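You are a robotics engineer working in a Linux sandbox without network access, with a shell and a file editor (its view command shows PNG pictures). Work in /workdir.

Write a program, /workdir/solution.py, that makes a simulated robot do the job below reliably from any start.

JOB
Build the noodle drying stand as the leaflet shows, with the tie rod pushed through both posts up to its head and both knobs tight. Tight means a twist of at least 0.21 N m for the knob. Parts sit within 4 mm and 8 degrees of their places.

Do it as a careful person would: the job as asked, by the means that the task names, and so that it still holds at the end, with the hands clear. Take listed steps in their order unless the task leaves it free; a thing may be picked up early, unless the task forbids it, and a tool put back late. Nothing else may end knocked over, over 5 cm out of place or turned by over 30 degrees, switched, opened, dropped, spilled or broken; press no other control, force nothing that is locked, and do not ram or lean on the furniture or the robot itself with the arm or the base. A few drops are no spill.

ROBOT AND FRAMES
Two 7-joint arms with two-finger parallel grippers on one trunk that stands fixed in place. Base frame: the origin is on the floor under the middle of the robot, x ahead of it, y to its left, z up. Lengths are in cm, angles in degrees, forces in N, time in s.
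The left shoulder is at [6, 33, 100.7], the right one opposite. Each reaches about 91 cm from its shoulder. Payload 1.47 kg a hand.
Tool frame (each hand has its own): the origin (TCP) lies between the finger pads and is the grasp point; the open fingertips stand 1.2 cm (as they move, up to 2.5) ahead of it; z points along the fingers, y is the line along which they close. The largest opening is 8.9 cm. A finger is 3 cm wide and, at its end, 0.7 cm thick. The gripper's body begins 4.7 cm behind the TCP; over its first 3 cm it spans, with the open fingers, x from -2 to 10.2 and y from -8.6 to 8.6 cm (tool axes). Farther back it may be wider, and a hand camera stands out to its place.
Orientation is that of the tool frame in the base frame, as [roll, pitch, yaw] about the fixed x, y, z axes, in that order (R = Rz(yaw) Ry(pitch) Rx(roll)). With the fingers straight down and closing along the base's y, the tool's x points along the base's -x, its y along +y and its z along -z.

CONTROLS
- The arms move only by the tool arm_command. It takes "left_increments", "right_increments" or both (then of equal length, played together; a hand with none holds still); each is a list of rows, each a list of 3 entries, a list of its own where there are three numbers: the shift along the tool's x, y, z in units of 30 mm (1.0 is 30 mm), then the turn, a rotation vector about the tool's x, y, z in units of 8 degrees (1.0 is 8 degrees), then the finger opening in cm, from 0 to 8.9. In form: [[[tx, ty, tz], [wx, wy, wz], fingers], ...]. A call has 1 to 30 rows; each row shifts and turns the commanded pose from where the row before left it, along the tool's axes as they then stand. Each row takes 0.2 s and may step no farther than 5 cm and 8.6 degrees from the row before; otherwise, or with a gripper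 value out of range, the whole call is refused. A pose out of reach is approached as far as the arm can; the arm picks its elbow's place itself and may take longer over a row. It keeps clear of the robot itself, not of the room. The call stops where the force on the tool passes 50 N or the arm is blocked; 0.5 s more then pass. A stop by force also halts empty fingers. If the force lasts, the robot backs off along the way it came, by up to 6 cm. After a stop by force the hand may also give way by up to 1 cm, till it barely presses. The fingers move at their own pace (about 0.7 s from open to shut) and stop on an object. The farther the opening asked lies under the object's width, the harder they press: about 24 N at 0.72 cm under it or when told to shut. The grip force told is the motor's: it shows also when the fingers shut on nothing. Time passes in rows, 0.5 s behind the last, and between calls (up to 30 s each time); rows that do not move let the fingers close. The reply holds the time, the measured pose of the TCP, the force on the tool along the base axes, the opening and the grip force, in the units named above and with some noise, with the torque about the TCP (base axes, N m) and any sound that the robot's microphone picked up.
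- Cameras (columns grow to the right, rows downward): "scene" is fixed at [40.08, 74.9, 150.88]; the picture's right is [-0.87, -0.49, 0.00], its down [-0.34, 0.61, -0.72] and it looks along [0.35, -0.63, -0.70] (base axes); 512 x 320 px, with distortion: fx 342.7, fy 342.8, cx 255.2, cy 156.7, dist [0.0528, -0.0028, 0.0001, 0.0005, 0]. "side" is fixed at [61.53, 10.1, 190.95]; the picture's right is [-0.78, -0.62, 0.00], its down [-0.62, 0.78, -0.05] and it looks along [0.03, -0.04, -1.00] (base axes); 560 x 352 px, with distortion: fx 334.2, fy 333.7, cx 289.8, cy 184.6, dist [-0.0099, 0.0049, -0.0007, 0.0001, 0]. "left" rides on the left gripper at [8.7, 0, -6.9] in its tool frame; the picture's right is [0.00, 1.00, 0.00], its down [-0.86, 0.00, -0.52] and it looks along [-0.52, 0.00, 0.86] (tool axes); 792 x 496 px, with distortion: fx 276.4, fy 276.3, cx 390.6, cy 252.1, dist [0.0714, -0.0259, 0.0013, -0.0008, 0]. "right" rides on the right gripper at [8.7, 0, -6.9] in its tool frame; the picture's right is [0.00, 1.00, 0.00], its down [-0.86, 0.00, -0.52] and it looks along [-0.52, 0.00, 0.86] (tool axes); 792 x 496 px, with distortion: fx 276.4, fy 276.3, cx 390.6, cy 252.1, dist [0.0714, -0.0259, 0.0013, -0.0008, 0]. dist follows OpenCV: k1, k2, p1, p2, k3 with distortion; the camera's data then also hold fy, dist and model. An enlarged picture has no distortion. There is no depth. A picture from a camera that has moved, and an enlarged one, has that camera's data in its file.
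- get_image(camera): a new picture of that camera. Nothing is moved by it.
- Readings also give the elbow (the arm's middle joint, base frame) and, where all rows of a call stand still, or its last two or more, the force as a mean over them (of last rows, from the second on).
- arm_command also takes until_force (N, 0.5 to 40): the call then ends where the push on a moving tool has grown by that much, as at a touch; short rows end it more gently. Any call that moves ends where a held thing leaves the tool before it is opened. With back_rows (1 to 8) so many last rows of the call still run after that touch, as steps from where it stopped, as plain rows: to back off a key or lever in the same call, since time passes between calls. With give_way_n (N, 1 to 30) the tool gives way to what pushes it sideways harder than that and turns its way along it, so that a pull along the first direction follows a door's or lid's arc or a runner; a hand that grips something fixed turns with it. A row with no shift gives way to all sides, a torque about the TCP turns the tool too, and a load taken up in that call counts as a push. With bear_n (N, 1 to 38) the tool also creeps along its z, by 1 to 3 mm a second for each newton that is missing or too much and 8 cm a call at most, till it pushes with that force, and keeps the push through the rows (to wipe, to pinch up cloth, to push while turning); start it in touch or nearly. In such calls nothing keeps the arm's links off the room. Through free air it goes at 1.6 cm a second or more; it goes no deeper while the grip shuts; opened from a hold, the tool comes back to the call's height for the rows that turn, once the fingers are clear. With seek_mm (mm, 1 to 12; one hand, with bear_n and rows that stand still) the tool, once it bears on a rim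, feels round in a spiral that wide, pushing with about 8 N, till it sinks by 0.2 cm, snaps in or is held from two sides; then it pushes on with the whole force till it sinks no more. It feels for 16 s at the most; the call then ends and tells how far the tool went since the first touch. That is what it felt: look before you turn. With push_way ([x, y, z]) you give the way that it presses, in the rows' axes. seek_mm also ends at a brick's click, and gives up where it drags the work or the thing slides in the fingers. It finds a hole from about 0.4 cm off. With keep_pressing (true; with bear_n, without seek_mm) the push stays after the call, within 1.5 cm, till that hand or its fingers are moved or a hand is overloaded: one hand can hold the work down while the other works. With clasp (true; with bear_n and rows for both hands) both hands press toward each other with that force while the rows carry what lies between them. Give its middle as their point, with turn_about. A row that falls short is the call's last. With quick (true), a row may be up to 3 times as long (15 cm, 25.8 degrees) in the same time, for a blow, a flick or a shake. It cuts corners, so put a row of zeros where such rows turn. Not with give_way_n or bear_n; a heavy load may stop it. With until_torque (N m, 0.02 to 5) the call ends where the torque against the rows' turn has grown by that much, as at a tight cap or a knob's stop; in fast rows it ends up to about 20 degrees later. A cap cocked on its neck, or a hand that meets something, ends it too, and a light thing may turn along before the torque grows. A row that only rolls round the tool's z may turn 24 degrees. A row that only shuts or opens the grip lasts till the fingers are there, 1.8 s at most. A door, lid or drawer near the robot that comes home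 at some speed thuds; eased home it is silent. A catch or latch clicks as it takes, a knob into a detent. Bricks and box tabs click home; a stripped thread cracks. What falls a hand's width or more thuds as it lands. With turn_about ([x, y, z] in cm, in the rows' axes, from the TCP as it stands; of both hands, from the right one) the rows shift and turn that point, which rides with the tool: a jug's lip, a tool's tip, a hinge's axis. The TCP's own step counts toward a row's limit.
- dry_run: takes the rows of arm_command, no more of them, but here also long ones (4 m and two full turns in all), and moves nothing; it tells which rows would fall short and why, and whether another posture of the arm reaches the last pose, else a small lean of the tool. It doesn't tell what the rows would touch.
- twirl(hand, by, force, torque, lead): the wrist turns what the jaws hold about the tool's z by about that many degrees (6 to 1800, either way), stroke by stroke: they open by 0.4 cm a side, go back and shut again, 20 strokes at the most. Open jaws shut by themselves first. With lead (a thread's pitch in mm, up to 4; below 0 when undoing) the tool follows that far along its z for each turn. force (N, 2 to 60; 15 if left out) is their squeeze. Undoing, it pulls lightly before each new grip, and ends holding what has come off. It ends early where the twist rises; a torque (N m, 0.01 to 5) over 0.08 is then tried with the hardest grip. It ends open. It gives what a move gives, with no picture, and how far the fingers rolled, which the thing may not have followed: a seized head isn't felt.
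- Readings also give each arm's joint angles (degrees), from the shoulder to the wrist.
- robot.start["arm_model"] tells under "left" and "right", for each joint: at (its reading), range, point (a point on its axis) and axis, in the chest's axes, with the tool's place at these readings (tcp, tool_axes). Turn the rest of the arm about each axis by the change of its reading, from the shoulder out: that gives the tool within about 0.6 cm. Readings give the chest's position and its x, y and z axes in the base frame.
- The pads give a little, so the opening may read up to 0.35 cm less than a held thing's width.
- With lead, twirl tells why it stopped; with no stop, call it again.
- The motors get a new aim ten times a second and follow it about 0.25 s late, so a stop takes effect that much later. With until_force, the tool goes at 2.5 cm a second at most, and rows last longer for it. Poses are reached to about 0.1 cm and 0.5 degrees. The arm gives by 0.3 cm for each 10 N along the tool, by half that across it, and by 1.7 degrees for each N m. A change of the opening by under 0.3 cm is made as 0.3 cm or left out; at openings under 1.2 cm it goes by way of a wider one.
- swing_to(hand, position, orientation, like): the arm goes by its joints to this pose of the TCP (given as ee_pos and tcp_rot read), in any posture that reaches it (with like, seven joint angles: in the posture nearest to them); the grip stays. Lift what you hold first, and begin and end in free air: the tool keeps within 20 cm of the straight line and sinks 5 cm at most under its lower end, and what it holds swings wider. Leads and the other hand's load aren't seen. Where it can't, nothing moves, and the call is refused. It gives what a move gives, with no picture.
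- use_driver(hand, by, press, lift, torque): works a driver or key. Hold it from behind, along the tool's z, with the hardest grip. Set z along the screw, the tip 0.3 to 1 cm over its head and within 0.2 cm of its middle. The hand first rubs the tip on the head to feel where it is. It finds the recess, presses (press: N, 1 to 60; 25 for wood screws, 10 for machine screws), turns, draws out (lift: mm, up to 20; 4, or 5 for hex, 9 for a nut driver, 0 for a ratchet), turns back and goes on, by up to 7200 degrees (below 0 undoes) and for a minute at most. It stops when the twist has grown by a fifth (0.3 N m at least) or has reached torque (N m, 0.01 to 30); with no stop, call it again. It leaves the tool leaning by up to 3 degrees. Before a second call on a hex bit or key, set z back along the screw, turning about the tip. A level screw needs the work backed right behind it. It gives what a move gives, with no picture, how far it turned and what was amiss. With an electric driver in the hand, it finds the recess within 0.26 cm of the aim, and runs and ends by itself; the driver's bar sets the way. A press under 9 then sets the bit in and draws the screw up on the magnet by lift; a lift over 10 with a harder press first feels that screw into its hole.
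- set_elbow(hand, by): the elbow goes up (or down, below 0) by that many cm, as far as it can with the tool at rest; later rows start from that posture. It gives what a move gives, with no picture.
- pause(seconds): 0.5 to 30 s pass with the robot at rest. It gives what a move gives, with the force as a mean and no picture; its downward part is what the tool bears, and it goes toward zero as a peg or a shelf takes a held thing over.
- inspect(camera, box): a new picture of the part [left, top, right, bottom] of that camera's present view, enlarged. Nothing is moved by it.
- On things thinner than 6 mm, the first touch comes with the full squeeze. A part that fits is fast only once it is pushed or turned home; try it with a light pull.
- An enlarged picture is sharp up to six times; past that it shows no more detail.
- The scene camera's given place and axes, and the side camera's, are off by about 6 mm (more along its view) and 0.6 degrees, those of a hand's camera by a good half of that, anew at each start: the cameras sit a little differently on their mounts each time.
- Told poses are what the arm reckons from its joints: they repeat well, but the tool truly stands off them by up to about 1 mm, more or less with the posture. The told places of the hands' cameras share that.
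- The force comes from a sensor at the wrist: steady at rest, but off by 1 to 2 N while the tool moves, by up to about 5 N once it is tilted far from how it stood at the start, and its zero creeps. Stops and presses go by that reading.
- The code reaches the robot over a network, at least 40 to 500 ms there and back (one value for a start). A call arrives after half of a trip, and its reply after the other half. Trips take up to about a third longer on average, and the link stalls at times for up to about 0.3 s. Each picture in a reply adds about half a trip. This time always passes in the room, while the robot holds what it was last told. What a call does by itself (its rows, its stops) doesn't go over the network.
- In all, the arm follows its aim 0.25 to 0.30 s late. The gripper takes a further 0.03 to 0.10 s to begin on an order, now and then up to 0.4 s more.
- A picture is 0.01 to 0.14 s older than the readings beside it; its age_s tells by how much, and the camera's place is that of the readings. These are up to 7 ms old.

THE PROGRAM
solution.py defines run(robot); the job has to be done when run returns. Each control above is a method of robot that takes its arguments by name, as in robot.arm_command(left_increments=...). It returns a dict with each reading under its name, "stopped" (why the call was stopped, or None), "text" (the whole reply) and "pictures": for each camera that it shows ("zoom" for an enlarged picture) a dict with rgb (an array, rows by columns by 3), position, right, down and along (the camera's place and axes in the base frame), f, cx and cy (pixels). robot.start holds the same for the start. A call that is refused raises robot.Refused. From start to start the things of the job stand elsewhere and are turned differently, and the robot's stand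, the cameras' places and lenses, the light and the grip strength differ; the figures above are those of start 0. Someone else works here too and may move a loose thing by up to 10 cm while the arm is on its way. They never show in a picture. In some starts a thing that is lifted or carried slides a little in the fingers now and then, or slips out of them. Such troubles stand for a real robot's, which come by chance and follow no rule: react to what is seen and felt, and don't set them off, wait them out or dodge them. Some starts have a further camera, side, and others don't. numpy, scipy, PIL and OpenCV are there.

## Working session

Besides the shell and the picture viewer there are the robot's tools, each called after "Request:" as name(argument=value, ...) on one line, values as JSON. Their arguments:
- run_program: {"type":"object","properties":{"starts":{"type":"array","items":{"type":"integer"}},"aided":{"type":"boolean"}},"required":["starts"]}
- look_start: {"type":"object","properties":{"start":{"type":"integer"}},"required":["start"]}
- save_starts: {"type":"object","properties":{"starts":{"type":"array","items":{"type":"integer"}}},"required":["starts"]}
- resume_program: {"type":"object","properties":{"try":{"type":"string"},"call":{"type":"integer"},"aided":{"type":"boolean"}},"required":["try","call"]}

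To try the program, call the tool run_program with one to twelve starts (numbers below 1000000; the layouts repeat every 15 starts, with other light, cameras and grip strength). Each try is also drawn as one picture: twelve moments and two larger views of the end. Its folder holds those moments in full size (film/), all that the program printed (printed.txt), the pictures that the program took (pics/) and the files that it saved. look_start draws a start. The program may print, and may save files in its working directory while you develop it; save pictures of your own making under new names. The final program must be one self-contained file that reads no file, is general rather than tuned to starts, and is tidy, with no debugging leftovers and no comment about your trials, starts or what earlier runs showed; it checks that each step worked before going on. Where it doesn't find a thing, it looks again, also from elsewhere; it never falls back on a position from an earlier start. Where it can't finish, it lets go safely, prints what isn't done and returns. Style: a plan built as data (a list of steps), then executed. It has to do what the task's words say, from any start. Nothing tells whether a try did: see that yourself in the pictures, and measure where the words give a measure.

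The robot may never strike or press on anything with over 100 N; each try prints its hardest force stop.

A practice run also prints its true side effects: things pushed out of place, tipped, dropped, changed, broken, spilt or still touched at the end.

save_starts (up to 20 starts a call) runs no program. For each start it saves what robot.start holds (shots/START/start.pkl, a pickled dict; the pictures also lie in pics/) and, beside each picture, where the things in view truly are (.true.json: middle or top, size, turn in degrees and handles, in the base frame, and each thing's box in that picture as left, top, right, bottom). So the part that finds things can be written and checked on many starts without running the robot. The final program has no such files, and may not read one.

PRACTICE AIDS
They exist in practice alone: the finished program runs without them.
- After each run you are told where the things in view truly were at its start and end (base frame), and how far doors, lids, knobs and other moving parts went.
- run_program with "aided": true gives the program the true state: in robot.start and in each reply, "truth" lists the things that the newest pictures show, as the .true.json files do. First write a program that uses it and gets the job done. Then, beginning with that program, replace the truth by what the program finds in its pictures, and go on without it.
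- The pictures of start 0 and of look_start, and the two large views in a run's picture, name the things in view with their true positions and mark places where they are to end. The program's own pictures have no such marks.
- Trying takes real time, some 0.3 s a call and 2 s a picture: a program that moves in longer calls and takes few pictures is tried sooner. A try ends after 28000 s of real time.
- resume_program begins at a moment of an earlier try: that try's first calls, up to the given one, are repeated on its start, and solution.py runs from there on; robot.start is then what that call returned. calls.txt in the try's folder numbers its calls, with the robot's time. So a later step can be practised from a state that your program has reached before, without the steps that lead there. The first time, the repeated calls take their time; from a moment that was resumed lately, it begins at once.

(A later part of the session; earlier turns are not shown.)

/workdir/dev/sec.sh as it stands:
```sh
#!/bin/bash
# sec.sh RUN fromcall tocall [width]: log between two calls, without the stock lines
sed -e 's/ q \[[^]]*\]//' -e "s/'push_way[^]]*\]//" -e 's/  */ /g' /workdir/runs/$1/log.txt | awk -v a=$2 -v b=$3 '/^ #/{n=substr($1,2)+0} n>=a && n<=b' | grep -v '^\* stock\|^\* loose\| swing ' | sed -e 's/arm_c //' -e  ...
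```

View /tmp/a.png

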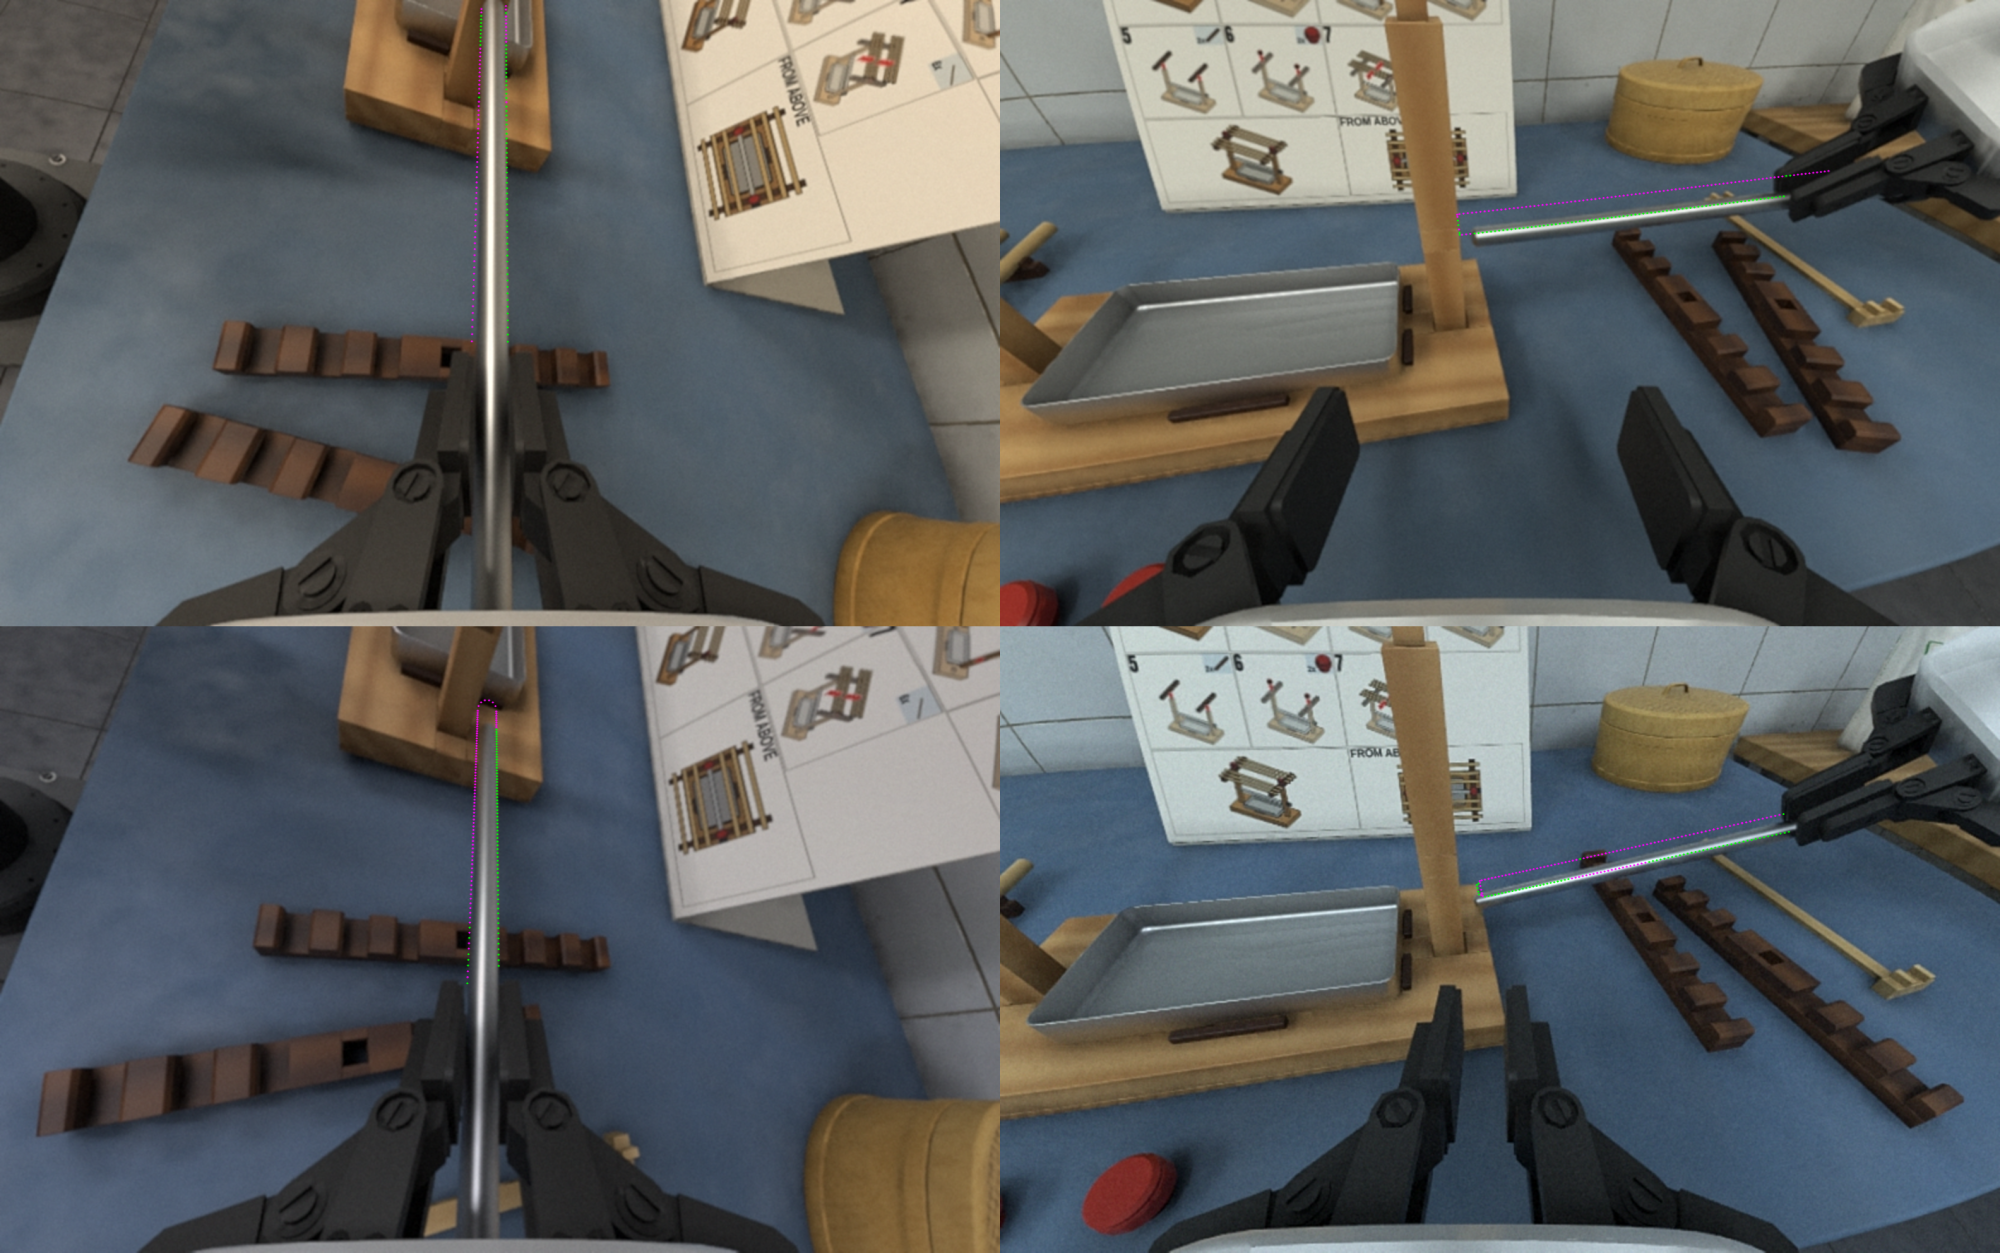

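```bash
cd /workdir; for s in 0 4 5 6 7 8 9 10 11 12 13 14; do echo "== $s"; grep -n 'measure tie rod\|!!!!!\|^=====.*tie\|bound at\|head gap\|^\* tie' runs/033_start$s/log.txt | sed -e 's/^[0-9]*://' -e 's/  */ /g' -e 's/measure tie rod//' -e 's/tie rod yaw/yaw/' -e 's/| [a-z_]*:[0-9]* < .*//' | head -16 | cut -c1-140; done
```

```text
== 0
===== tie rod through the right post from call 99 t 192
*  0.98 193 [ 0.1 -0.36 0.32 -1.03 0.46 -0.01] | est-true [ 0.22 -0. -0.02] yaw -99.0 tilt 90
*  0.77 326 [-0.05 -0.01 -0.33 0.24 -0.51 0. ] | est-true [-0.11 -0.02 0.16] yaw -99.0 tilt 90
*  0.88 299 [-0.83 0.08 0.24 0.35 8.77 -0.01] | est-true [ 0.12 0.15 -0.06] yaw 4.0 tilt 82
*  0.93 314 [ 0.02 0.01 -0.06 -0.08 0.09 0.02] | est-true [0.1 0.12 0.02] yaw 3.0 tilt 90
===== tie rod up to its head from call 131 t 252
*  0.83 177 [-0.36 0.16 -0.04 0.39 1.35 0.21] | est-true [-0.11 0.07 0.09] yaw 3.0 tilt 89
* tie [-0.32 0.15 18.65 0.3 1.21 -0. ]
*  0.64 87 [-0. -0.65 0.04 -1.2 -0.15 -0.01] | est-true [0.11 0.05 0.1 ] yaw 3.0 tilt 90
*  0.72 103 [-0.14 0.02 0.08 -0.13 0.16 0. ] | est-true [0.18 0.05 0.19] yaw 3.0 tilt 90
*  0.76 108 [ 0.2 0.3 -0.01 0.68 -0.32 0.01] | est-true [ 0.03 0.1 -0.06] yaw 3.0 tilt 90
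* tie [-0. 0.09 0.61 0.38 0.3 0.13]
* 's head 0.75 67 [ 0.09 0.1 -0.03 0.2 0.07 -0. ] | est-true [-0.03 -0.02 -0.08] yaw 3.0 tilt 90
* head gap 0.03
!!!!! trouble at call 524 the rod is off its place by [ 0.05 -0.28 -0.06] cm 
!!!!! trouble at call 564 the rod is off its place by [ 0.12 -0.76 -0.03] cm 
== 4
===== tie rod through the right post from call 103 t 197
*  0.93 175 [ 0.01 -0.2 -0.2 -0.35 0.11 -0. ] | est-true [-0.03 -0.13 -0.01] yaw -89.0 tilt 90
*  0.80 337 [ 0.08 0.03 0.17 -0.01 0.04 0. ] | est-true [ 0.15 -0.09 -0.1 ] yaw -89.0 tilt 90
*  0.49 157 [-1.81 0.29 1.01 0.44 2.41 0.01] | est-true [-0.48 1.12 1.24] yaw 0.0 tilt 88
!!!!! trouble at call 118 the tie rod is not seen where it should be 
===== tie rod through the right post from call 136 t 258
*  0.88 169 [-0.01 -0.16 -0.27 -0.07 0.12 -0. ] | est-true [-0.08 -0.14 0.04] yaw -88.0 tilt 90
*  0.69 290 [ 0.1 0.04 0.23 -0.07 0.16 -0. ] | est-true [ 0.15 -0.08 -0.1 ] yaw -88.0 tilt 90
*  0.86 283 [-0.02 -0.03 -0.12 -0.06 -0.32 -0.01] | est-true [ 0.01 -0.06 0.05] yaw 0.0 tilt 90
===== tie rod up to its head from call 166 t 320
*  0.80 173 [ 0.26 0.23 -0.1 0.72 -1.35 0.01] | est-true [0. 0.05 0.03] yaw -1.0 tilt 92
* tie [ 0.38 0.23 18.64 0.77 -1.96 -0. ]
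*  0.59 86 [ 0.45 -0.52 0.01 -1.21 -1.04 -0. ] | est-true [ 0.29 0.05 -0.05] yaw 0.0 tilt 89
!!!!! trouble at call 179 the tie rod is not seen where it should be 
===== tie rod up to its head from call 199 t 382
*  0.65 157 [-1.5 -0.63 0.27 -3.05 7.32 -0.12] | est-true [ 0.04 1.22 -1.81] post yaw -91.0 tilt 3
== 5
!!!!! trouble at call 101 the post is not seen where it should be 
===== tie rod through the right post from call 139 t 285
*  0.90 175 [ 0.01 -0.22 0.04 -0.57 0.08 -0. ] | est-true [ 0.12 0.11 -0.07] yaw -83.0 tilt 90
*  0.81 341 [ 0.03 0.03 -0.19 0.22 -0.44 0. ] | est-true [-0.06 0.06 0.01] yaw -83.0 tilt 90
*  0.92 329 [0.05 0.08 0.15 0.18 0.01 0.05] | est-true [-0.04 0.17 -0.01] yaw 2.0 tilt 90
===== tie rod up to its head from call 168 t 349
*  0.77 167 [ 0.11 0.19 -0.14 0.22 -0.54 0.41] | est-true [-0.03 0.09 -0.08] yaw 2.0 tilt 90
* tie [ 0.13 0.21 18.6 0.48 -0.43 0. ]
*  0.72 98 [-0.18 -0.41 0.59 -0.98 0.09 0.01] | est-true [0.1 0.45 0.06] yaw 3.0 tilt 90
*  0.70 85 [ 0.09 -0.04 1.15 -0.46 -0.18 -0.02] | est-true [0.05 1.76 0.05] yaw 2.0 tilt 90
*  0.66 97 [-0.12 0.06 -1.27 0.44 0.59 0.01] | est-true [0.19 0.52 0.06] yaw 2.0 tilt 90
* tie [-0.04 -0.1 0.72 -0.07 0.22 0.49]
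* 's head 0.88 65 [0.11 0.07 0.03 0.24 0.22 0. ] | est-true [ 0.01 0.12 -0.13] yaw 2.0 tilt 90
* head gap -0.03
!!!!! trouble at call 526 the rod is off its place by [ 0.01 0.34 -0.07] cm 
== 6
===== tie rod through the right post from call 106 t 235
*  0.91 179 [ 0.04 -0.16 -0.08 -0.23 0.24 -0. ] | est-true [ 0.05 -0.1 0.15] yaw -83.0 tilt 90
*  0.83 352 [ 0.14 0.06 -0. 0.16 -0.35 0. ] | est-true [ 0.04 -0.07 0.09] yaw -83.0 tilt 90
*  0.69 238 [-0.19 -0.08 0.07 0.1 6.32 -0.1 ] | est-true [ 0.33 0.02 -0.53] yaw -3.0 tilt 84
*  0.96 321 [-0.72 0.05 -0.08 -0.02 0.53 0.05] | est-true [ 0.1 -0.05 0.09] yaw -4.0 tilt 89
*  0.97 326 [ 0.03 -0. 0.08 -0.06 -0.16 0. ] | est-true [0.09 0.01 0.12] yaw -4.0 tilt 90
===== tie rod up to its head from call 141 t 309
*  0.77 154 [ 0. 0.1 0.08 0.46 -0.34 -0.13] | est-true [0.02 0.05 0.19] yaw -4.0 tilt 91
* tie [ 0.04 0.16 18.76 0.32 -0.42 -0. ]
*  0.61 76 [-0.25 -0.55 1.23 -1.3 0.24 0.02] | est-true [0.27 1.25 0.36] yaw -4.0 tilt 90
*  0.55 86 [-0.02 -0.09 -0.54 -0.13 0.21 0. ] | est-true [0.23 0.72 0.25] yaw -5.0 tilt 90
!!!!! trouble at call 158 the tie rod is not seen where it should be 
===== tie rod up to its head from call 178 t 387
*  0.78 181 [-1.07 0.21 0.52 -1.09 6.21 -0.69] | est-true [-0.18 -3.13 0.46] yaw -2.0 tilt 83
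* tie [-1.12 -0.38 20.28 -2.33 6.09 -0. ]
* bound at 23.28
== 7
===== tie rod through the right post from call 102 t 191
*  0.97 195 [ 0.22 0.02 0.17 0.11 0.27 -0. ] | est-true [ 0.21 0.06 -0.2 ] yaw -75.0 tilt 90
*  0.73 315 [-0.49 -0.26 -0.31 -0.4 0.4 0. ] | est-true [-0.05 -0.19 0.2 ] yaw -75.0 tilt 90
*  0.89 312 [-0.4 0.11 0.14 0.67 4.29 -0. ] | est-true [ 0.02 -0.09 0.06] yaw 4.0 tilt 86
*  0.90 328 [-0.02 0.04 -0.09 -0.05 0.43 0.04] | est-true [ 0.01 -0.1 0.03] yaw 5.0 tilt 89
===== tie rod up to its head from call 134 t 250
*  0.80 180 [ 0.19 0.19 -0.11 0.56 -1.12 -0.14] | est-true [-0.02 0.01 0.08] yaw 4.0 tilt 91
* tie [ 0.24 0.23 18.63 0.7 -1.32 0. ]
*  0.76 105 [-0. -0.17 0.11 -0.31 -0.21 -0.01] | est-true [0.03 0.1 0.1 ] yaw 5.0 tilt 90
* tie [-0.04 -0.13 0.63 0.27 0.24 -0.28]
* 's head 0.72 63 [ 0.13 0.04 -0.04 0.2 0.22 -0. ] | est-true [ 0.05 0. -0.12] yaw 5.0 tilt 90
* head gap 0.04
!!!!! trouble at call 515 the rod is off its place by [ 0.12 -0.35 -0.12] cm 
!!!!! trouble at call 609 the rod is off its place by [0.05 0.52 0.05] cm 
!!!!! trouble at call 644 the rod is off its place by [ 0.03 1.13 -0.02] cm 
!!!!! trouble at call 679 the rod is off its place by [ 0.03 0.64 -0.01] cm 
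== 8
===== tie rod through the right post from call 102 t 198
*  0.84 152 [ 0.02 -0.16 -1.66 -0.23 0.02 -0. ] | est-true [-1.61 -0.32 0.01] yaw -78.0 tilt 90
*  0.67 277 [-0.15 -0.07 -0.12 -0.15 0.24 -0. ] | est-true [-1.71 -0.38 0.1 ] yaw -78.0 tilt 90
*  0.84 279 [-0.61 0.01 -0.25 -0.5 6.38 0.07] | est-true [-0.05 -2.07 0.2 ] yaw 2.0 tilt 83
!!!!! trouble at call 121 the board is no longer where it was 
===== tie rod through the right post from call 140 t 264
*  0.82 170 [ 0.03 -0.55 0.76 -1.74 0.16 -0.13] | est-true [-1.53 -0.4 0.16] yaw -77.0 tilt 87
*  0.69 296 [ 0.26 0.13 -0.96 0.44 -0.87 0.03] | est-true [-2.48 -0.59 0.18] yaw -77.0 tilt 87
!!!!! trouble at call 150 the fingers did not close on the tie rod 
===== tie rod through the right post from call 165 t 311
*  0.81 158 [ 0.14 -0.22 -0.9 -0.82 0.39 -0.05] | est-true [-3.51 -0.81 -0.01] yaw -77.0 tilt 87
*  0.68 284 [-0.03 -0. -0.67 0.21 -0.44 0.01] | est-true [-4.13 -1.01 0.16] yaw -77.0 tilt 87
*  0.42 145 [-1.6 -0.16 0.56 -0.33 11.52 -0.09] | est-true [-0.41 -3.64 1.61] yaw 4.0 tilt 75
!!!!! trouble at call 180 the tie rod is not seen where it should be 
===== tie rod through the right post from call 198 t 377
*  0.83 164 [ 0.11 -0.17 0.48 -0.89 0.42 0.03] | est-true [ 0.45 0.16 -0.23] yaw -77.0 tilt 92
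== 9
===== tie rod through the right post from call 103 t 214
*  0.95 185 [-0.04 -0.21 0.02 -0.45 -0.03 -0. ] | est-true [-0.04 -0.03 0.11] yaw -102.0 tilt 90
*  0.82 349 [-0.03 -0. 0.02 -0.02 0.11 -0. ] | est-true [-0.02 -0.03 0.11] yaw -102.0 tilt 90
!!!!! trouble at call 114 the tie rod slipped out of the fingers 
===== tie rod through the right post from call 130 t 273
*  0.96 189 [-0.02 -0.28 0.16 -0.74 0.2 -0.01] | est-true [ 0.09 -0.1 0.02] yaw -102.0 tilt 90
*  0.78 335 [ 0.2 0.09 0.04 0.21 -0.42 0. ] | est-true [ 0.13 -0.07 -0.08] yaw -102.0 tilt 90
*  0.88 293 [ 0.03 -0.08 -0.11 -0.04 -0.24 -0.04] | est-true [0.05 0.03 0.04] yaw -5.0 tilt 90
* bound at 0.60
* bound at 0.55
* bound at 0.61
* bound at 0.61
* bound at 0.72
!!!!! trouble at call 165 the tie rod slipped out of the fingers 
!!!!! trouble at call 182 the board is no longer where it was 
!!!!! trouble at call 192 the board is no longer where it was 
== 10
===== tie rod through the right post from call 100 t 198
*  0.90 172 [-0.03 0. -0.26 0.25 -0.12 -0. ] | est-true [-0.36 -0.03 0.07] yaw -84.0 tilt 90
*  0.86 359 [-0.2 -0.1 -0.01 -0.21 0.39 0. ] | est-true [-0.36 -0.08 0.18] yaw -84.0 tilt 90
*  0.43 142 [-1.92 0.02 0.07 0.21 11.81 0.01] | est-true [-0.42 -0.38 0.93] yaw 1.0 tilt 77
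!!!!! trouble at call 115 the tie rod is not seen where it should be 
===== tie rod through the right post from call 133 t 260
*  0.88 168 [-0.04 0.26 -0.34 1.07 -0.05 0.04] | est-true [-0.54 -0.08 0.12] yaw -83.0 tilt 87
*  0.76 324 [-0.09 -0.06 0.19 -0.28 0.52 -0.01] | est-true [-0.36 -0.05 0.08] yaw -83.0 tilt 87
*  0.91 327 [ 0.09 -0.01 0.27 0.02 0.26 -0.01] | est-true [-0.07 0.02 -0.19] yaw -1.0 tilt 89
===== tie rod up to its head from call 163 t 321
*  0.78 175 [-0.08 0.2 0.08 0.48 0.09 -0.05] | est-true [-0.06 0.08 -0.06] yaw -1.0 tilt 90
* tie [-0.09 0.15 18.78 0.44 -0.01 -0. ]
*  0.65 84 [ 0.38 -0.45 -0.11 -1.02 -0.96 -0. ] | est-true [ 0.11 -0.08 -0.23] yaw 0.0 tilt 90
*  0.67 80 [-0.45 0.44 -0.57 0.99 0.98 -0. ] | est-true [-0.06 -0.69 0.01] yaw -1.0 tilt 89
*  0.83 92 [ 0.07 -0.08 0.65 -0.17 -0.09 -0. ] | est-true [-0.1 -0.04 -0.08] yaw -1.0 tilt 90
* bound at 26.58
== 11
===== tie rod through the right post from call 99 t 187
*  0.90 174 [-0.07 -0.17 -0.07 -0.37 -0.13 -0. ] | est-true [-0.17 -0.05 0.07] yaw -91.0 tilt 90
*  0.88 372 [-0.13 -0.05 -0.01 -0.1 0.22 -0. ] | est-true [-0.18 -0.09 0.14] yaw -91.0 tilt 90
*  0.90 305 [-0.43 0.13 0.27 0.06 5.91 0.06] | est-true [-0.01 0.07 -0.06] yaw -2.0 tilt 84
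*  0.87 307 [ 0.04 -0.04 -0.17 -0.07 0.22 -0.04] | est-true [ 0.05 -0.01 -0.13] yaw -3.0 tilt 90
===== tie rod up to its head from call 131 t 246
*  0.77 180 [-0.27 0.06 0.04 -0.08 1.2 -0.03] | est-true [-0.14 -0.01 -0.01] yaw -2.0 tilt 89
* tie [-0.29 0.11 18.74 0.27 1.28 0. ]
*  0.75 104 [-0.16 -0.39 0.14 -0.85 0.17 -0.01] | est-true [ 0.07 -0. 0.14] yaw -3.0 tilt 90
*  0.77 100 [-0.03 -0. -0.06 -0.08 0.09 0. ] | est-true [ 0.06 -0.03 0.14] yaw -2.0 tilt 90
*  0.76 107 [-0.09 -0.02 0.03 -0. 0.26 0. ] | est-true [ 0.05 -0.02 0.16] yaw -3.0 tilt 90
* tie [-0.31 -0.03 0.03 0.02 0.67 -0.15]
* 's head 0.62 56 [ 0.16 0.11 -0.44 0.11 0.14 0. ] | est-true [-0.05 0. -0.04] yaw -3.0 tilt 90
* head gap 0.44
!!!!! trouble at call 166 the tie rod is not in up to its head 
===== tie rod up to its head from call 178 t 324
== 12
===== tie rod through the right post from call 100 t 226
*  0.83 162 [-0.01 -0.06 0.03 -0.15 -0.05 -0. ] | est-true [0.05 0.11 0.01] yaw -79.0 tilt 90
*  0.68 292 [ 0.03 0.01 0. 0.04 -0.08 -0. ] | est-true [0.05 0.11 0. ] yaw -79.0 tilt 90
*  0.88 296 [ 0.02 0.03 -0.03 0.06 0.03 0.02] | est-true [0.08 0.07 0.07] yaw 0.0 tilt 90
===== tie rod up to its head from call 130 t 294
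*  0.78 181 [ 0.02 0.17 -0.13 0.5 -0.47 0.04] | est-true [-0.04 0.13 0.05] yaw 0.0 tilt 91
* tie [ 0.11 0.15 18.6 0.41 -0.8 0. ]
*  0.70 99 [-0.28 -0.43 0.08 -1.05 0.59 -0. ] | est-true [0.13 0.07 0.2 ] yaw 1.0 tilt 89
*  0.59 83 [ 0.15 -0.07 -0.04 -0.2 -0.23 -0. ] | est-true [0.19 0.07 0.11] yaw 0.0 tilt 90
!!!!! trouble at call 146 the tie rod is not seen where it should be 
===== tie rod up to its head from call 166 t 373
*  0.48 115 [-1.02 -0.38 0.13 -1.41 4.88 1.63] | est-true [ 0.34 2.56 -1.49] post yaw -90.0 tilt 3
!!!!! trouble at call 175 the tie rod is not seen where it should be 
===== tie rod up to its head from call 190 t 429
*  0.50 118 [-0.99 -0.51 0.15 -1.84 4.54 -3.61] | est-true [ 0.41 1.59 -1.45] post yaw -90.0 tilt 3
!!!!! trouble at call 199 the tie rod is not seen where it should be 
== 13
!!!!! trouble at call 57 the post is not seen where it should be 
!!!!! trouble at call 96 no grasp of the post is clear 
!!!!! trouble at call 106 no grasp of the post is clear 
!!!!! trouble at call 116 no grasp of the post is clear 
!!!!! trouble at call 126 no grasp of the post is clear 
!!!!! trouble at call 136 no grasp of the post is clear 
== 14
===== tie rod through the right post from call 101 t 205
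*  0.88 161 [-0.04 -0.16 -1.55 -0.19 -0.06 -0. ] | est-true [-1.48 -0.27 0.05] yaw -81.0 tilt 90
*  0.65 269 [ 0.03 0.02 -0.02 0.15 -0.3 0. ] | est-true [-1.5 -0.29 0.1 ] yaw -81.0 tilt 90
*  0.87 305 [-0. -0.04 -0.18 0.08 0.65 -0.04] | est-true [-0.08 -1.68 0.06] yaw -4.0 tilt 89
!!!!! trouble at call 119 the board is no longer where it was 
===== tie rod through the right post from call 138 t 278
*  0.88 158 [-0.06 -0.16 -1.82 -0.18 -0.17 -0. ] | est-true [-3.14 -0.52 0.06] yaw -82.0 tilt 90
*  0.76 307 [-0.06 -0.03 -0.25 -0.03 0.01 -0. ] | est-true [-3.38 -0.58 0.11] yaw -82.0 tilt 90
!!!!! trouble at call 148 the fingers did not close on the tie rod 
===== tie rod through the right post from call 163 t 333
*  0.92 171 [-0.08 -0.17 -0.6 -0.18 -0.33 -0. ] | est-true [-3.27 -0.41 0.13] yaw -82.0 tilt 90
*  0.69 289 [-0.02 -0.02 0.15 -0.09 0.15 -0. ] | est-true [-3.13 -0.39 0.12] yaw -82.0 tilt 90
!!!!! trouble at call 173 the fingers did not close on the tie rod 
===== tie rod through the right post from call 188 t 385
*  0.89 170 [-0.09 -0.19 -0.07 -0.23 -0.28 -0. ] | est-true [-2.81 -0.37 0.13] yaw -83.0 tilt 90
*  0.73 313 [ 0.09 0.03 0.53 -0.05 0.1 0. ] | est-true [-2.29 -0.27 0.02] yaw -83.0 tilt 90
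```

```bash
cd /workdir; dev/sec.sh 033_start11 112 200 170 | cut -c1-170
```

```text
 #112 209s r [66.96 -35.67 86.17] f [2.3 0.3 -3.2] tq [0.13 0.17 0.22] gap 1.19 1 
* board 0.75 340 [-0. 0.07 0. 0. -0. -0.05]
* post 0.88 158 [-0.02 0.02 -0.06 0.17 0.39 0.08] | est-true [0.04 -0.03 -0.01] post yaw -93.0 tilt 0
* post on board [-0.02 -12.96 -1.98 0.17 0.39 0.08]
* tie rod 0.90 305 [-0.43 0.13 0.27 0.06 5.91 0.06] | est-true [-0.01 0.07 -0.06] tie rod yaw -2.0 tilt 84
* aim error [-0.47 0.14 0.1 -0.01 5.89 0.28]
 #115 212s r [67.01 -35.85 86.44] f [2.6 0.8 -3.3] tq [0.15 0.15 0.26] gap 1.19 1 
* board 0.81 419 [0.02 -0.03 -0.03 0. -0. -0.]
* post 0.87 188 [-0.02 0.02 -0.04 0.15 0.4 0.12] | est-true [0.06 -0.06 -0.03] post yaw -93.0 tilt 0
* post on board [-0.02 -12.96 -1.96 0.15 0.4 0.12]
* tie rod 0.87 307 [0.04 -0.04 -0.17 -0.07 0.22 -0.04] | est-true [0.05 -0.01 -0.13] tie rod yaw -3.0 tilt 90
* aim error [-0.02 -0.03 -0.03 0.01 0.14 0.]
 #118 214s l [54.49 -11.52 85.32] f [-0.4 -2.2 2.4] tq [0.14 0.33 0.31] gap 0.0 1 
 #119 216s l [54.5 -11.6 108.] f [0. -2.3 2.4] tq [0.14 0.34 0.32] gap 0.0 6 
 #121 222s l [74.78 16.09 81.54] f [1.6 0.5 -0.7] tq [-0.11 0.13 -0.19] gap 0.0 12 
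 #122 225s l [74.77 16.06 79.54] f [1.5 0.3 -0.4] tq [-0.09 0.11 -0.16] gap 0.0 10 {'until_force': 3} ["stopped in row 10 (left hand): F
 #123 226s l [74.89 16.01 79.53] f [-7.3 2.8 18.3] tq [-0.18 0.31 -0.26] gap 0.0 3 {'bear_n': 20, 'keep_pressing': True, } 
 #124 228s r [67.05 -33.75 86.45] f [2.3 -2.8 -3.1] tq [0.22 0.12 0.17] gap 1.19 9 {'until_force': 9} 
 #125 231s r [67.2 -31. 86.95] f [2.1 -2.6 -2.9] tq [0.2 0.15 0.23] gap 1.19 10 {'until_force': 9} 
 #126 237s r [67.67 -20.01 86.62] f [2.9 -2.9 -3.2] tq [0.12 0.14 0.18] gap 1.19 28 {'until_force': 9} 
 #127 241s r [67.89 -15.79 86.42] f [2.6 -2.8 -3.] tq [0.14 0.15 0.24] gap 1.19 14 {'until_force': 9} 
 #128 242s r [67.83 -15.99 86.35] f [2.3 0.5 -4.1] tq [0.15 0.14 0.24] gap 1.19 1 
 #129 243s r [67.9 -16.34 86.42] f [2.2 0.6 -3.9] tq [0.1 0.14 0.23] gap 1.19 1 
 #130 244s r [67.95 -16.38 86.47] f [2.3 0.6 -2.] tq [0.21 0.13 0.23] gap 2.42 1 
 #131 246s r [67.96 -18.4 90.49] f [2.5 0.4 -2.2] tq [0.24 0.15 0.27] gap 2.42 3 
===== tie rod up to its head from call 131 t 246
 #132 247s r [67.95 -18.45 107.94] f [2.6 0.6 -2.5] tq [0.26 0.14 0.26] gap 2.8 5 
 #134 253s r [63.18 -0.24 88.43] f [-0.1 -1.7 -2.5] tq [0.19 -0.3 0.19] gap 2.8 5 
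* board 0.89 336 [-0.06 -0.05 -0.04 0. -0. 0.05]
* tie rod 0.77 180 [-0.27 0.06 0.04 -0.08 1.2 -0.03] | est-true [-0.14 -0.01 -0.01] tie rod yaw -2.0 tilt 89
* tie [-0.29 0.11 18.74 0.27 1.28 0.]
 #137 255s r [66.05 -0.37 86.24] f [-0.4 -2. -2.4] tq [0.21 -0.32 0.21] gap 2.8 1 
 #138 256s r [68.19 -0.55 84.97] f [-0.2 -1.8 -2.4] tq [0.19 -0.3 0.2] gap 2.8 5 {'until_force': 5} 
 #139 258s r [68.14 -0.48 84.95] f [0. -1.8 -2.2] tq [0.19 -0.27 0.18] gap 1.15 1 
 #140 259s r [68.09 -0.48 84.97] f [-0.6 -1.8 -2.4] tq [0.23 -0.3 0.15] gap 1.15 1 
 #141 263s r [68.42 4.99 84.84] f [-0.1 -5.1 -2.5] tq [0.17 -0.3 0.18] gap 1.15 20 {'until_force': 9} 
 #142 264s r [68.43 5.77 85.16] f [-1. -5.4 -2.4] tq [0.03 -0.32 0.05] gap 1.15 1 
* board 0.92 245 [-0.03 0. 0.02 0. -0. -0.04]
* post 0.74 157 [-0.04 0.04 -0.01 -0.01 0. -1.2] | est-true [-0.17 -0.11 -0.] post yaw -93.0 tilt 0
* post on board [-0.04 13.02 -1.93 -0.01 0. -1.2]
* tie rod 0.75 104 [-0.16 -0.39 0.14 -0.85 0.17 -0.01] | est-true [0.07 -0. 0.14] tie rod yaw -3.0 tilt 90
* aim error [-0.24 -0.43 0.1 -0.62 0.6 -0.14]
 #145 267s r [68.3 5.79 85.19] f [0.7 -4.2 -2.1] tq [-0.07 -0.38 0.28] gap 1.15 1 
* board 0.92 233 [0.01 -0.02 -0. -0. -0. -0.]
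* post 0.71 154 [0.01 0.04 -0.02 -0.07 0.6 -0.82] | est-true [0.01 -0.13 -0.02] post yaw -93.0 tilt 0
* post on board [0.01 13.02 -1.94 -0.07 0.6 -0.82]
* tie rod 0.77 100 [-0.03 -0. -0.06 -0.08 0.09 0.] | est-true [0.06 -0.03 0.14] tie rod yaw -2.0 tilt 90
* aim error [-0.22 -0.43 0.09 -1.23 0.25 -0.11]
 #148 270s r [68.37 5.79 85.24] f [0.1 -4.2 -0.7] tq [-0.26 -0.34 0.22] gap 1.19 1 
* board 0.92 247 [-0.02 0.02 0.01 -0. -0. -0.01]
* post 0.71 158 [-0.03 0.04 -0. 0.04 -0.05 -0.93] | est-true [-0.18 -0.12 0.] post yaw -93.0 tilt 0
* post on board [-0.03 13.02 -1.92 0.04 -0.05 -0.93]
* tie rod 0.76 107 [-0.09 -0.02 0.03 -0. 0.26 0.] | est-true [0.05 -0.02 0.16] tie rod yaw -3.0 tilt 90
* aim error [-0.26 -0.25 0.08 -0.21 0.46 -0.23]
 #151 272s r [68.28 5.78 85.21] f [0.6 -4.3 -0.6] tq [-0.27 -0.34 0.32] gap 1.19 1 
 #152 276s r [68.39 9.18 85.21] f [0.4 -5.7 -1.1] tq [-0.4 -0.34 0.26] gap 1.19 12 {'until_force': 9} 
 #153 278s r [68.44 9.84 85.18] f [0.2 -4.5 -1.5] tq [-0.22 -0.29 0.29] gap 1.19 21 {'until_force': 10} ["stopped in row 10 (right hand): F
* tie [-0.31 -0.03 0.03 0.02 0.67 -0.15]
 #154 279s r [68.28 9.49 85.16] f [0.6 -1.7 -1.2] tq [-0.18 -0.3 0.3] gap 1.19 1 
 #155 280s r [68.36 9.28 85.17] f [0.4 -1. -2.3] tq [-0.04 -0.31 0.24] gap 1.19 1 
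 #156 281s r [68.39 9.3 85.13] f [-0.3 -1.7 -2.4] tq [0.19 -0.3 0.18] gap 2.8 1 
 #157 282s r [63.28 9.62 88.3] f [0.1 -1.5 -2.8] tq [0.19 -0.32 0.17] gap 2.8 3 
 #158 283s l [75.04 16.1 80.75] f [1.8 0.3 -1.1] tq [-0.14 0.13 -0.2] gap 0.0 1 
 #159 284s l [75.07 16. 82.54] f [1.7 0.1 -1.1] tq [-0.12 0.13 -0.2] gap 0.0 1 
 #160 287s l [75.06 15.97 108.05] f [1.6 0.1 -0.7] tq [-0.09 0.12 -0.19] gap 0.0 12 
 #162 292s r [63.49 9.37 108.02] f [-0.1 -1.7 -2.6] tq [0.19 -0.31 0.2] gap 2.8 5 
 #164 299s r [56.35 -19.33 86.42] f [0.9 -1.2 -3.4] tq [0.3 -0.34 0.2] gap 2.8 6 
* board 0.87 605 [0.07 -0.02 0.1 0. -0. -0.08]
* post 0.94 200 [0.03 -0.04 -0.01 0.03 0.39 0.76] | est-true [0.04 -0.05 0.09] post yaw -92.0 tilt 0
* post on board [0.03 -13.02 -1.93 0.03 0.39 0.76]
* tie rod's head 0.62 56 [0.16 0.11 -0.44 0.11 0.14 0.] | est-true [-0.05 0. -0.04] tie rod yaw -3.0 tilt 90
* head gap 0.44
!!!!! trouble at call 166 the tie rod is not in up to its head | thread_tie_rod:1397 < carry_out:1636
 #167 302s r [56.39 -19.36 107.95] f [1. -1. -3.5] tq [0.29 -0.35 0.17] gap 2.8 6 
* board 0.96 601 [-0.01 0.13 -0.01 -0. 0. 0.11]
===== tie rod up to its head from call 178 t 324
 #179 326s l [42.02 37.98 110.] f [-0.5 -0.3 0.7] tq [0.04 -0.03 0.01] gap 0.0 1 
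 #181 332s l [74.74 16.18 81.56] f [1.6 0.5 -0.7] tq [-0.12 0.13 -0.21] gap 0.0 12 
 #182 334s l [74.7 16.08 79.54] f [1.5 0.2 -0.1] tq [-0.08 0.12 -0.17] gap 0.0 10 {'until_force': 3} ["stopped in row 10 (left hand): F
 #183 336s l [74.81 16.1 79.53] f [-6.8 2.1 17.8] tq [-0.19 0.32 -0.26] gap 0.0 3 {'bear_n': 20, 'keep_pressing': True, } 
 #185 340s r [63.29 6.84 88.5] f [0. -1.5 -3.] tq [0.19 -0.34 0.17] gap 2.8 5 
* board 0.88 369 [-0.02 -0.16 -0.11 -0. -0. 0.04]
* tie rod 0.88 266 [0.09 0.15 0.01 0.38 0.05 0.37] | est-true [-0.08 -0.01 -0.05] tie rod yaw -3.0 tilt 90
* tie [0.09 0.15 28.72 0.38 0.05 0.]
 #188 342s r [66.27 6.5 86.44] f [0. -1.5 -2.9] tq [0.18 -0.33 0.16] gap 2.8 1 
 #189 344s r [68.42 6.48 85.04] f [-0.1 -1.4 -2.7] tq [0.17 -0.31 0.16] gap 2.8 6 {'until_force': 5} 
 #190 345s r [68.37 6.48 85.08] f [-0.1 -1.2 -2.6] tq [0.12 -0.31 0.17] gap 1.15 1 
 #191 346s r [68.34 6.45 85.17] f [-0.5 -1.5 -4.] tq [0.25 -0.33 0.15] gap 1.15 1 {'until_force': 9} 
 #192 348s r [68.45 7. 85.16] f [-1.1 -4.3 -2.7] tq [0.15 -0.31 0.13] gap 1.15 20 {'until_force': 10} ["stopped in row 10 (right hand): F
* tie [0.08 -0.06 0.1 0. -0.09 0.]
 #193 349s r [68.38 6.64 85.18] f [-0.3 -1.4 -3.2] tq [0.23 -0.29 0.15] gap 1.15 1 
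 #194 350s r [68.44 6.58 85.22] f [0.1 -1.6 -2.8] tq [0.19 -0.32 0.18] gap 2.8 1 
 #195 352s r [63.3 6.79 88.41] f [0.1 -1.5 -2.9] tq [0.19 -0.32 0.15] gap 2.8 4 
 #196 353s l [75. 16.09 80.87] f [1.7 0.3 -0.4] tq [-0.09 0.14 -0.2] gap 0.0 1 
 #197 354s l [74.93 16.04 82.46] f [1.6 0.2 -1.2] tq [-0.13 0.13 -0.19] gap 0.0 1 
 #198 357s l [74.85 16.12 108.06] f [1.6 0.3 -0.8] tq [-0.12 0.12 -0.19] gap 0.0 12 
 #200 362s r [63.34 6.87 107.91] f [0.3 -1.2 -3.3] tq [0.17 -0.35 0.14] gap 2.8 5 
```

```bash
cd /workdir; for s in 10 11 8; do echo "== $s"; grep  'head gap\|^\* tie \|bound at\|until_force.: 10' runs/033_start$s/log.txt | sed -e 's/  */ /g' -e 's/ q \[[^]]*\]//'  | cut -c1-150; done; grep -h -o 'sound[^"]*\|[Hh]eard[^"]*\|click[^"]*' runs/033_start*/log.txt | sort | uniq -c | sort -rn | head
```

```text
== 10
* tie [-0.09 0.15 18.78 0.44 -0.01 -0. ]
* bound at 26.58
 #188 359s arm_c r [70.72 6.11 85.16] f [-1.7 -1.7 2.3] tq [-0.14 0.06 -0.04] gap 1.15 25 {'until_force': 10} ["stopped in row 16 (right hand): the fo
* tie [-0.05 -0.09 -0.05 0.79 0.23 -0.22]
* head gap 0.63
* tie [ 0.02 0.18 28.45 0.27 0.15 -0. ]
 #227 429s arm_c r [70.4 3.36 85.19] f [-1.4 -2. 0.8] tq [-0.08 0.06 -0.08] gap 1.15 21 {'until_force': 10} ["stopped in row 9 (right hand): the force
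* tie [-0.06 -0.04 -0.2 0.24 0.27 0.08]
* head gap 0.34
* tie [ 0.08 0.2 28.76 0.34 0.02 -0. ]
 #265 499s arm_c r [70.32 3.06 85.15] f [-1.1 -2.3 -0.5] tq [-0.09 0.01 -0.01] gap 1.15 21 {'until_force': 10} ["stopped in row 10 (right hand): the f
* tie [-0.02 -0.03 0.09 -0.11 0.16 0.06]
* head gap 0.33
* tie [ 0.03 0.18 28.76 0.29 0.1 0. ]
 #303 567s arm_c r [70.39 2.94 85.04] f [-1.5 -1.9 2.3] tq [-0.05 -0.09 0. ] gap 1.15 20 {'until_force': 10} ["stopped in row 10 (right hand): the for
* tie [-0.04 0.08 0.08 0.26 0.29 -0.04]
* head gap 0.39
* tie [ 0.04 0.25 28.74 0.43 -0.04 0. ]
 #342 637s arm_c r [70.26 3.19 84.89] f [-1.6 -2.2 0.7] tq [-0.04 0.04 0.03] gap 1.19 20 {'until_force': 10} ["stopped in row 11 (right hand): the for
* tie [ 0.01 0.02 0.07 0.12 0.27 -0.08]
* head gap 0.25
== 11
* tie [-0.29 0.11 18.74 0.27 1.28 0. ]
 #153 278s arm_c r [68.44 9.84 85.18] f [ 0.2 -4.5 -1.5] tq [-0.22 -0.29 0.29] gap 1.19 21 {'until_force': 10} ["stopped in row 10 (right hand): the f
* tie [-0.31 -0.03 0.03 0.02 0.67 -0.15]
* head gap 0.44
* tie [ 0.09 0.15 28.72 0.38 0.05 0. ]
 #192 348s arm_c r [68.45 7. 85.16] f [-1.1 -4.3 -2.7] tq [ 0.15 -0.31 0.13] gap 1.15 20 {'until_force': 10} ["stopped in row 10 (right hand): the for
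* tie [ 0.08 -0.06 0.1 0. -0.09 0. ]
* head gap 0.28
* tie [ 0.11 0.06 28.89 0.13 -0.29 -0. ]
 #230 414s arm_c r [68.42 6.7 85.15] f [-1.5 -4. -2.3] tq [ 0.14 -0.35 0.13] gap 1.15 20 {'until_force': 10} ["stopped in row 9 (right hand): the forc
* tie [ 0.04 0.02 0.04 0.17 -0.08 -0.13]
* head gap 0.53
* tie [ 0.11 0.1 28.66 0.24 -0.21 -0. ]
 #269 485s arm_c r [68.35 6.96 85.15] f [-0.7 -3.3 -2.2] tq [ 0.14 -0.35 0.11] gap 1.15 21 {'until_force': 10} ["stopped in row 9 (right hand): the fo
* tie [ 0.05 0.09 -0.04 0.19 -0.03 -0.13]
* head gap 0.38
* tie [ 0.1 0.08 28.79 0.23 -0.19 -0. ]
 #307 555s arm_c r [68.44 6.75 85.16] f [-1. -3.4 -2.9] tq [ 0.05 -0.34 0.11] gap 1.15 20 {'until_force': 10} ["stopped in row 9 (right hand): the for
* tie [ 0.03 0.02 -0.1 0.24 0.05 0.06]
* head gap 0.38
== 8
* tie [ 0.32 0.11 18.5 0.16 -1.83 0. ]
 #249 480s arm_c r [67.95 9.61 85.22] f [-0.4 -3.7 1. ] tq [-0.12 0.04 0.16] gap 1.17 23 {'until_force': 10} ["stopped in row 9 (right hand): the forc
* tie [-0.3 -0.15 -0.66 0.39 0.81 -0.28]
* head gap 1.12
* tie [ 0.01 0.14 28.08 0.53 0.2 0. ]
 #288 552s arm_c r [67.89 7.98 85.17] f [ 0.8 -1.4 0.1] tq [0.14 0.05 0.02] gap 1.17 22 {'until_force': 10} ["stopped in row 10 (right hand): the forc
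* tie [-0.02 -0.07 -0.03 0.23 0.17 -0.12]
* head gap 0.05
```

```bash
cd /workdir; dev/sec.sh 033_start9 104 116 200;  dev/sec.sh 033_start9 138 168 170; for s in 0 4 5 6 7 8 10 12; do echo "== $s";  grep -B1 -A4 -m1 'bear_n.: 20' runs/033_start$s/log.txt | grep ' r \[' | sed -e 's/.* f \[/[/' -e 's/ tq.*//' | tr '\n' ' '; done
```

```text
 #105 221s l [55.22 -12.9 85.36] f [-1.5 0.4 -0.6] tq [-0.05 -0.15 0.] gap 1.48 6 
 #107 225s r [61.79 -54.14 85.89] f [-0.2 -0.1 -0.1] tq [0.03 -0.04 0.01] gap 2.4 6 
* tie rod 0.95 185 [-0.04 -0.21 0.02 -0.45 -0.03 -0.] | est-true [-0.04 -0.03 0.11] tie rod yaw -102.0 tilt 90
 #109 229s r [63.4 -46.57 81.95] f [-0.3 0.2 -0.1] tq [0. -0.05 -0.02] gap 2.4 3 
* tie rod 0.82 349 [-0.03 -0. 0.02 -0.02 0.11 -0.] | est-true [-0.02 -0.03 0.11] tie rod yaw -102.0 tilt 90
 #111 231s r [63.43 -46.54 80.47] f [-0.3 0.3 -0.3] tq [-0.02 -0.07 -0.03] gap 2.4 1 
 #112 234s r [63.5 -46.43 77.95] f [-0.4 0.3 -0.1] tq [-0.02 -0.06 -0.03] gap 2.4 5 {'until_force': 5} 
 #113 235s r [63.5 -46.44 77.94] f [-0.3 0.2 -0.2] tq [-0.02 -0.05 -0.04] gap 1.2 1 
 #114 237s r [63.49 -46.43 81.97] f [0. -0.1 -0.3] tq [0.01 -0.04 0.] gap 0.0 2 ['stopped in row 2 (right hand): the held thing left the tool; the commanded pose is now the measured one']
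!!!!! trouble at call 114 the tie rod slipped out of the fingers | play:643 < go:651 < pick:1062 < enter_tie_rod:1346 < carry_out:1636
 #115 240s l [55.3 -12.9 107.98] f [-1.8 0.3 -0.5] tq [-0.03 -0.14 0.02] gap 1.48 6 
 #138 293s r [63.4 -46.45 80.25] f [-0.1 0.2 -0.2] tq [0.02 -0.03 0.] gap 2.4 1 
 #139 295s r [63.42 -46.5 77.72] f [-0.6 0.1 -0.4] tq [-0.01 -0.11 0.] gap 2.4 5 {'until_force': 5} 
 #140 296s r [63.41 -46.52 77.8] f [-0.6 -0.2 0.] tq [0.02 -0.1 0.03] gap 1.15 1 
 #141 297s r [63.4 -46.56 81.79] f [-0.4 -0.2 -1.3] tq [0.05 0.01 0.02] gap 1.15 3 
 #142 302s r [66.59 -38.96 86.37] f [-0.4 -0.4 -1.6] tq [0.02 -0.02 -0.04] gap 1.15 13 
 #143 304s r [66.79 -36.84 86.33] f [-0.3 0.3 -1.3] tq [-0.08 0. -0.05] gap 1.15 1 
* board 0.81 388 [0.1 0.02 -0.01 0. -0. -0.09]
* post 0.91 194 [-0. 0.03 -0.02 0.19 0.01 0.11] | est-true [0.02 0.03 0.04] post yaw -5.0 tilt 0
* post on board [-0. -12.95 -1.94 0.19 0.01 0.11]
* tie rod 0.88 293 [0.03 -0.08 -0.11 -0.04 -0.24 -0.04] | est-true [0.05 0.03 0.04] tie rod yaw -5.0 tilt 90
* aim error [0.07 -0.17 -0.23 -0.31 -0.2 0.25]
 #146 307s r [66.74 -36.58 86.35] f [-0.5 -0.2 -1.4] tq [-0.02 -0.02 -0.04] gap 1.15 1 
 #147 308s l [55.08 -12.86 85.39] f [-1.4 0.7 -0.7] tq [-0.05 -0.15 -0.04] gap 0.0 1 
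 #148 310s l [54.98 -12.88 108.09] f [-1.6 0.2 -0.9] tq [-0.04 -0.18 0.02] gap 0.0 6 
 #150 318s l [76.69 14.41 81.59] f [-0.5 -1. 0.1] tq [0.07 -0.05 0.12] gap 0.0 12 
 #151 321s l [76.72 14.42 79.58] f [-0.9 -0.8 0.7] tq [0.08 -0.1 0.17] gap 0.0 11 {'until_force': 3} ["stopped in row 11 (left hand): F
 #152 323s l [76.83 14.38 79.54] f [-9.2 2.3 18.1] tq [0.02 0.15 0.01] gap 0.0 3 {'bear_n': 20, 'keep_pressing': True, } 
 #153 325s r [66.81 -35.1 86.36] f [-1.8 -8. -0.9] tq [-0.07 -0.02 0.03] gap 1.15 8 {'until_force': 9} 
 #154 327s r [66.87 -35.14 86.61] f [-1. -3.6 -1.6] tq [-0.01 -0.03 -0.03] gap 1.15 12 {'until_force': 9} ["stopped in row 7 (right hand): F
* bound at 0.60
 #155 328s r [66.69 -35.59 86.9] f [-0.6 0.3 -2.] tq [0. -0.06 -0.09] gap 1.15 2 
 #156 330s r [66.82 -35.19 86.92] f [-0.4 -2.3 -1.6] tq [-0.13 -0.02 -0.12] gap 1.15 13 {'until_force': 9} ["stopped in row 7 (right hand): F
* bound at 0.55
 #157 332s r [66.78 -35.81 86.93] f [-0.7 0.2 -1.8] tq [-0.01 -0.05 -0.09] gap 1.15 2 
 #158 334s r [66.86 -35.14 86.99] f [-0.4 -2.3 -1.5] tq [-0.16 -0.01 -0.14] gap 1.15 15 {'until_force': 12} ["stopped in row 10 (right hand): F
* bound at 0.61
 #159 336s r [66.79 -35.65 86.98] f [-0.5 0.4 -1.3] tq [-0.09 -0.01 -0.08] gap 1.15 2 
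 #160 338s r [66.82 -35.12 86.83] f [-0.6 -2.7 -1.8] tq [-0.07 -0.05 -0.14] gap 1.15 14 {'until_force': 12} ["stopped in row 9 (right hand): F
* bound at 0.61
 #161 340s r [66.87 -35.63 87.01] f [-1. 0.1 -1.6] tq [-0.02 -0.08 -0.12] gap 1.15 2 
 #162 343s r [66.89 -35.03 86.88] f [-0.6 -3.7 -1.3] tq [-0.09 0. -0.05] gap 1.15 13 {'until_force': 15} ["stopped in row 10 (right hand): F
* bound at 0.72
 #163 344s r [66.72 -35.49 86.95] f [-0.6 0.2 -2.] tq [0.01 -0.07 -0.09] gap 1.15 2 
 #164 348s r [67.08 -32.65 86.78] f [-1.1 -8.4 -1.7] tq [-0.25 -0.01 0.3] gap 1.45 13 {'until_force': 18} 
 #165 351s r [67.63 -26.29 86.79] f [-0.5 0.6 -0.5] tq [0. -0.05 -0.08] gap 0.0 29 {'until_force': 9} ['stopped in row 14 (right hand): the held thing left the tool; the 
!!!!! trouble at call 165 the tie rod slipped out of the fingers | play:643 < feel:663 < push_tie_rod:1326 < enter_tie_rod:1355 < carry_out:1636
 #166 355s l [76.34 17.03 83.38] f [-0.4 -0.9 0.5] tq [0.11 -0.02 0.1] gap 0.0 13 {'until_force': 8} 
 #167 358s l [76.38 17.12 108.12] f [-0.6 -0.8 0.6] tq [0.1 -0.05 0.11] gap 0.0 7 
== 0
[ 0.7 -2.8 -1. ] [ 0.3 -3.9 -0.5] [ 0.6 -3.9 -0.8] [ 0.1 -3.7 -0.9] == 4
[ 1.1 -5.2  0.9] [ 1.5 -5.5  0.6] [ 1.8 -5.5 -0.1] [ 0.8 -5.7  0.5] == 5
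[-0.1 -2.6 -0.4] [ 0.7 -2.4 -0.5] [-0.1 -2.6 -0.9] [ 0.8 -2.8 -1.2] == 6
[-1.1 -4.7  0.1] [-0.4 -4.7 -0.1] [-1.  -5.2  0.5] [-1.4 -5.7  1.1] == 7
[ 1.1 -2.5 -0.3] [ 1.  -2.4 -0.3] [ 1.1 -2.4 -0.5] [ 1.6 -2.3 -0.6] == 8
[ 0.8 -3.5 -0.8] [ 1.  -4.4 -1.5] [ 1.7 -4.9 -1. ] [ 1.2 -5.2  0. ] == 10
[-0.5 -2.8 -0.6] [-0.4 -3.5 -1. ] [-0.3 -3.6 -0.5] [-0.3 -3.7 -0.3] == 12
[-0.3 -4.1 -1.5] [-0.1 -4.9 -1.5] [-0.2 -5.3 -1.3] [-1.1 -5.8  0.5] 
```

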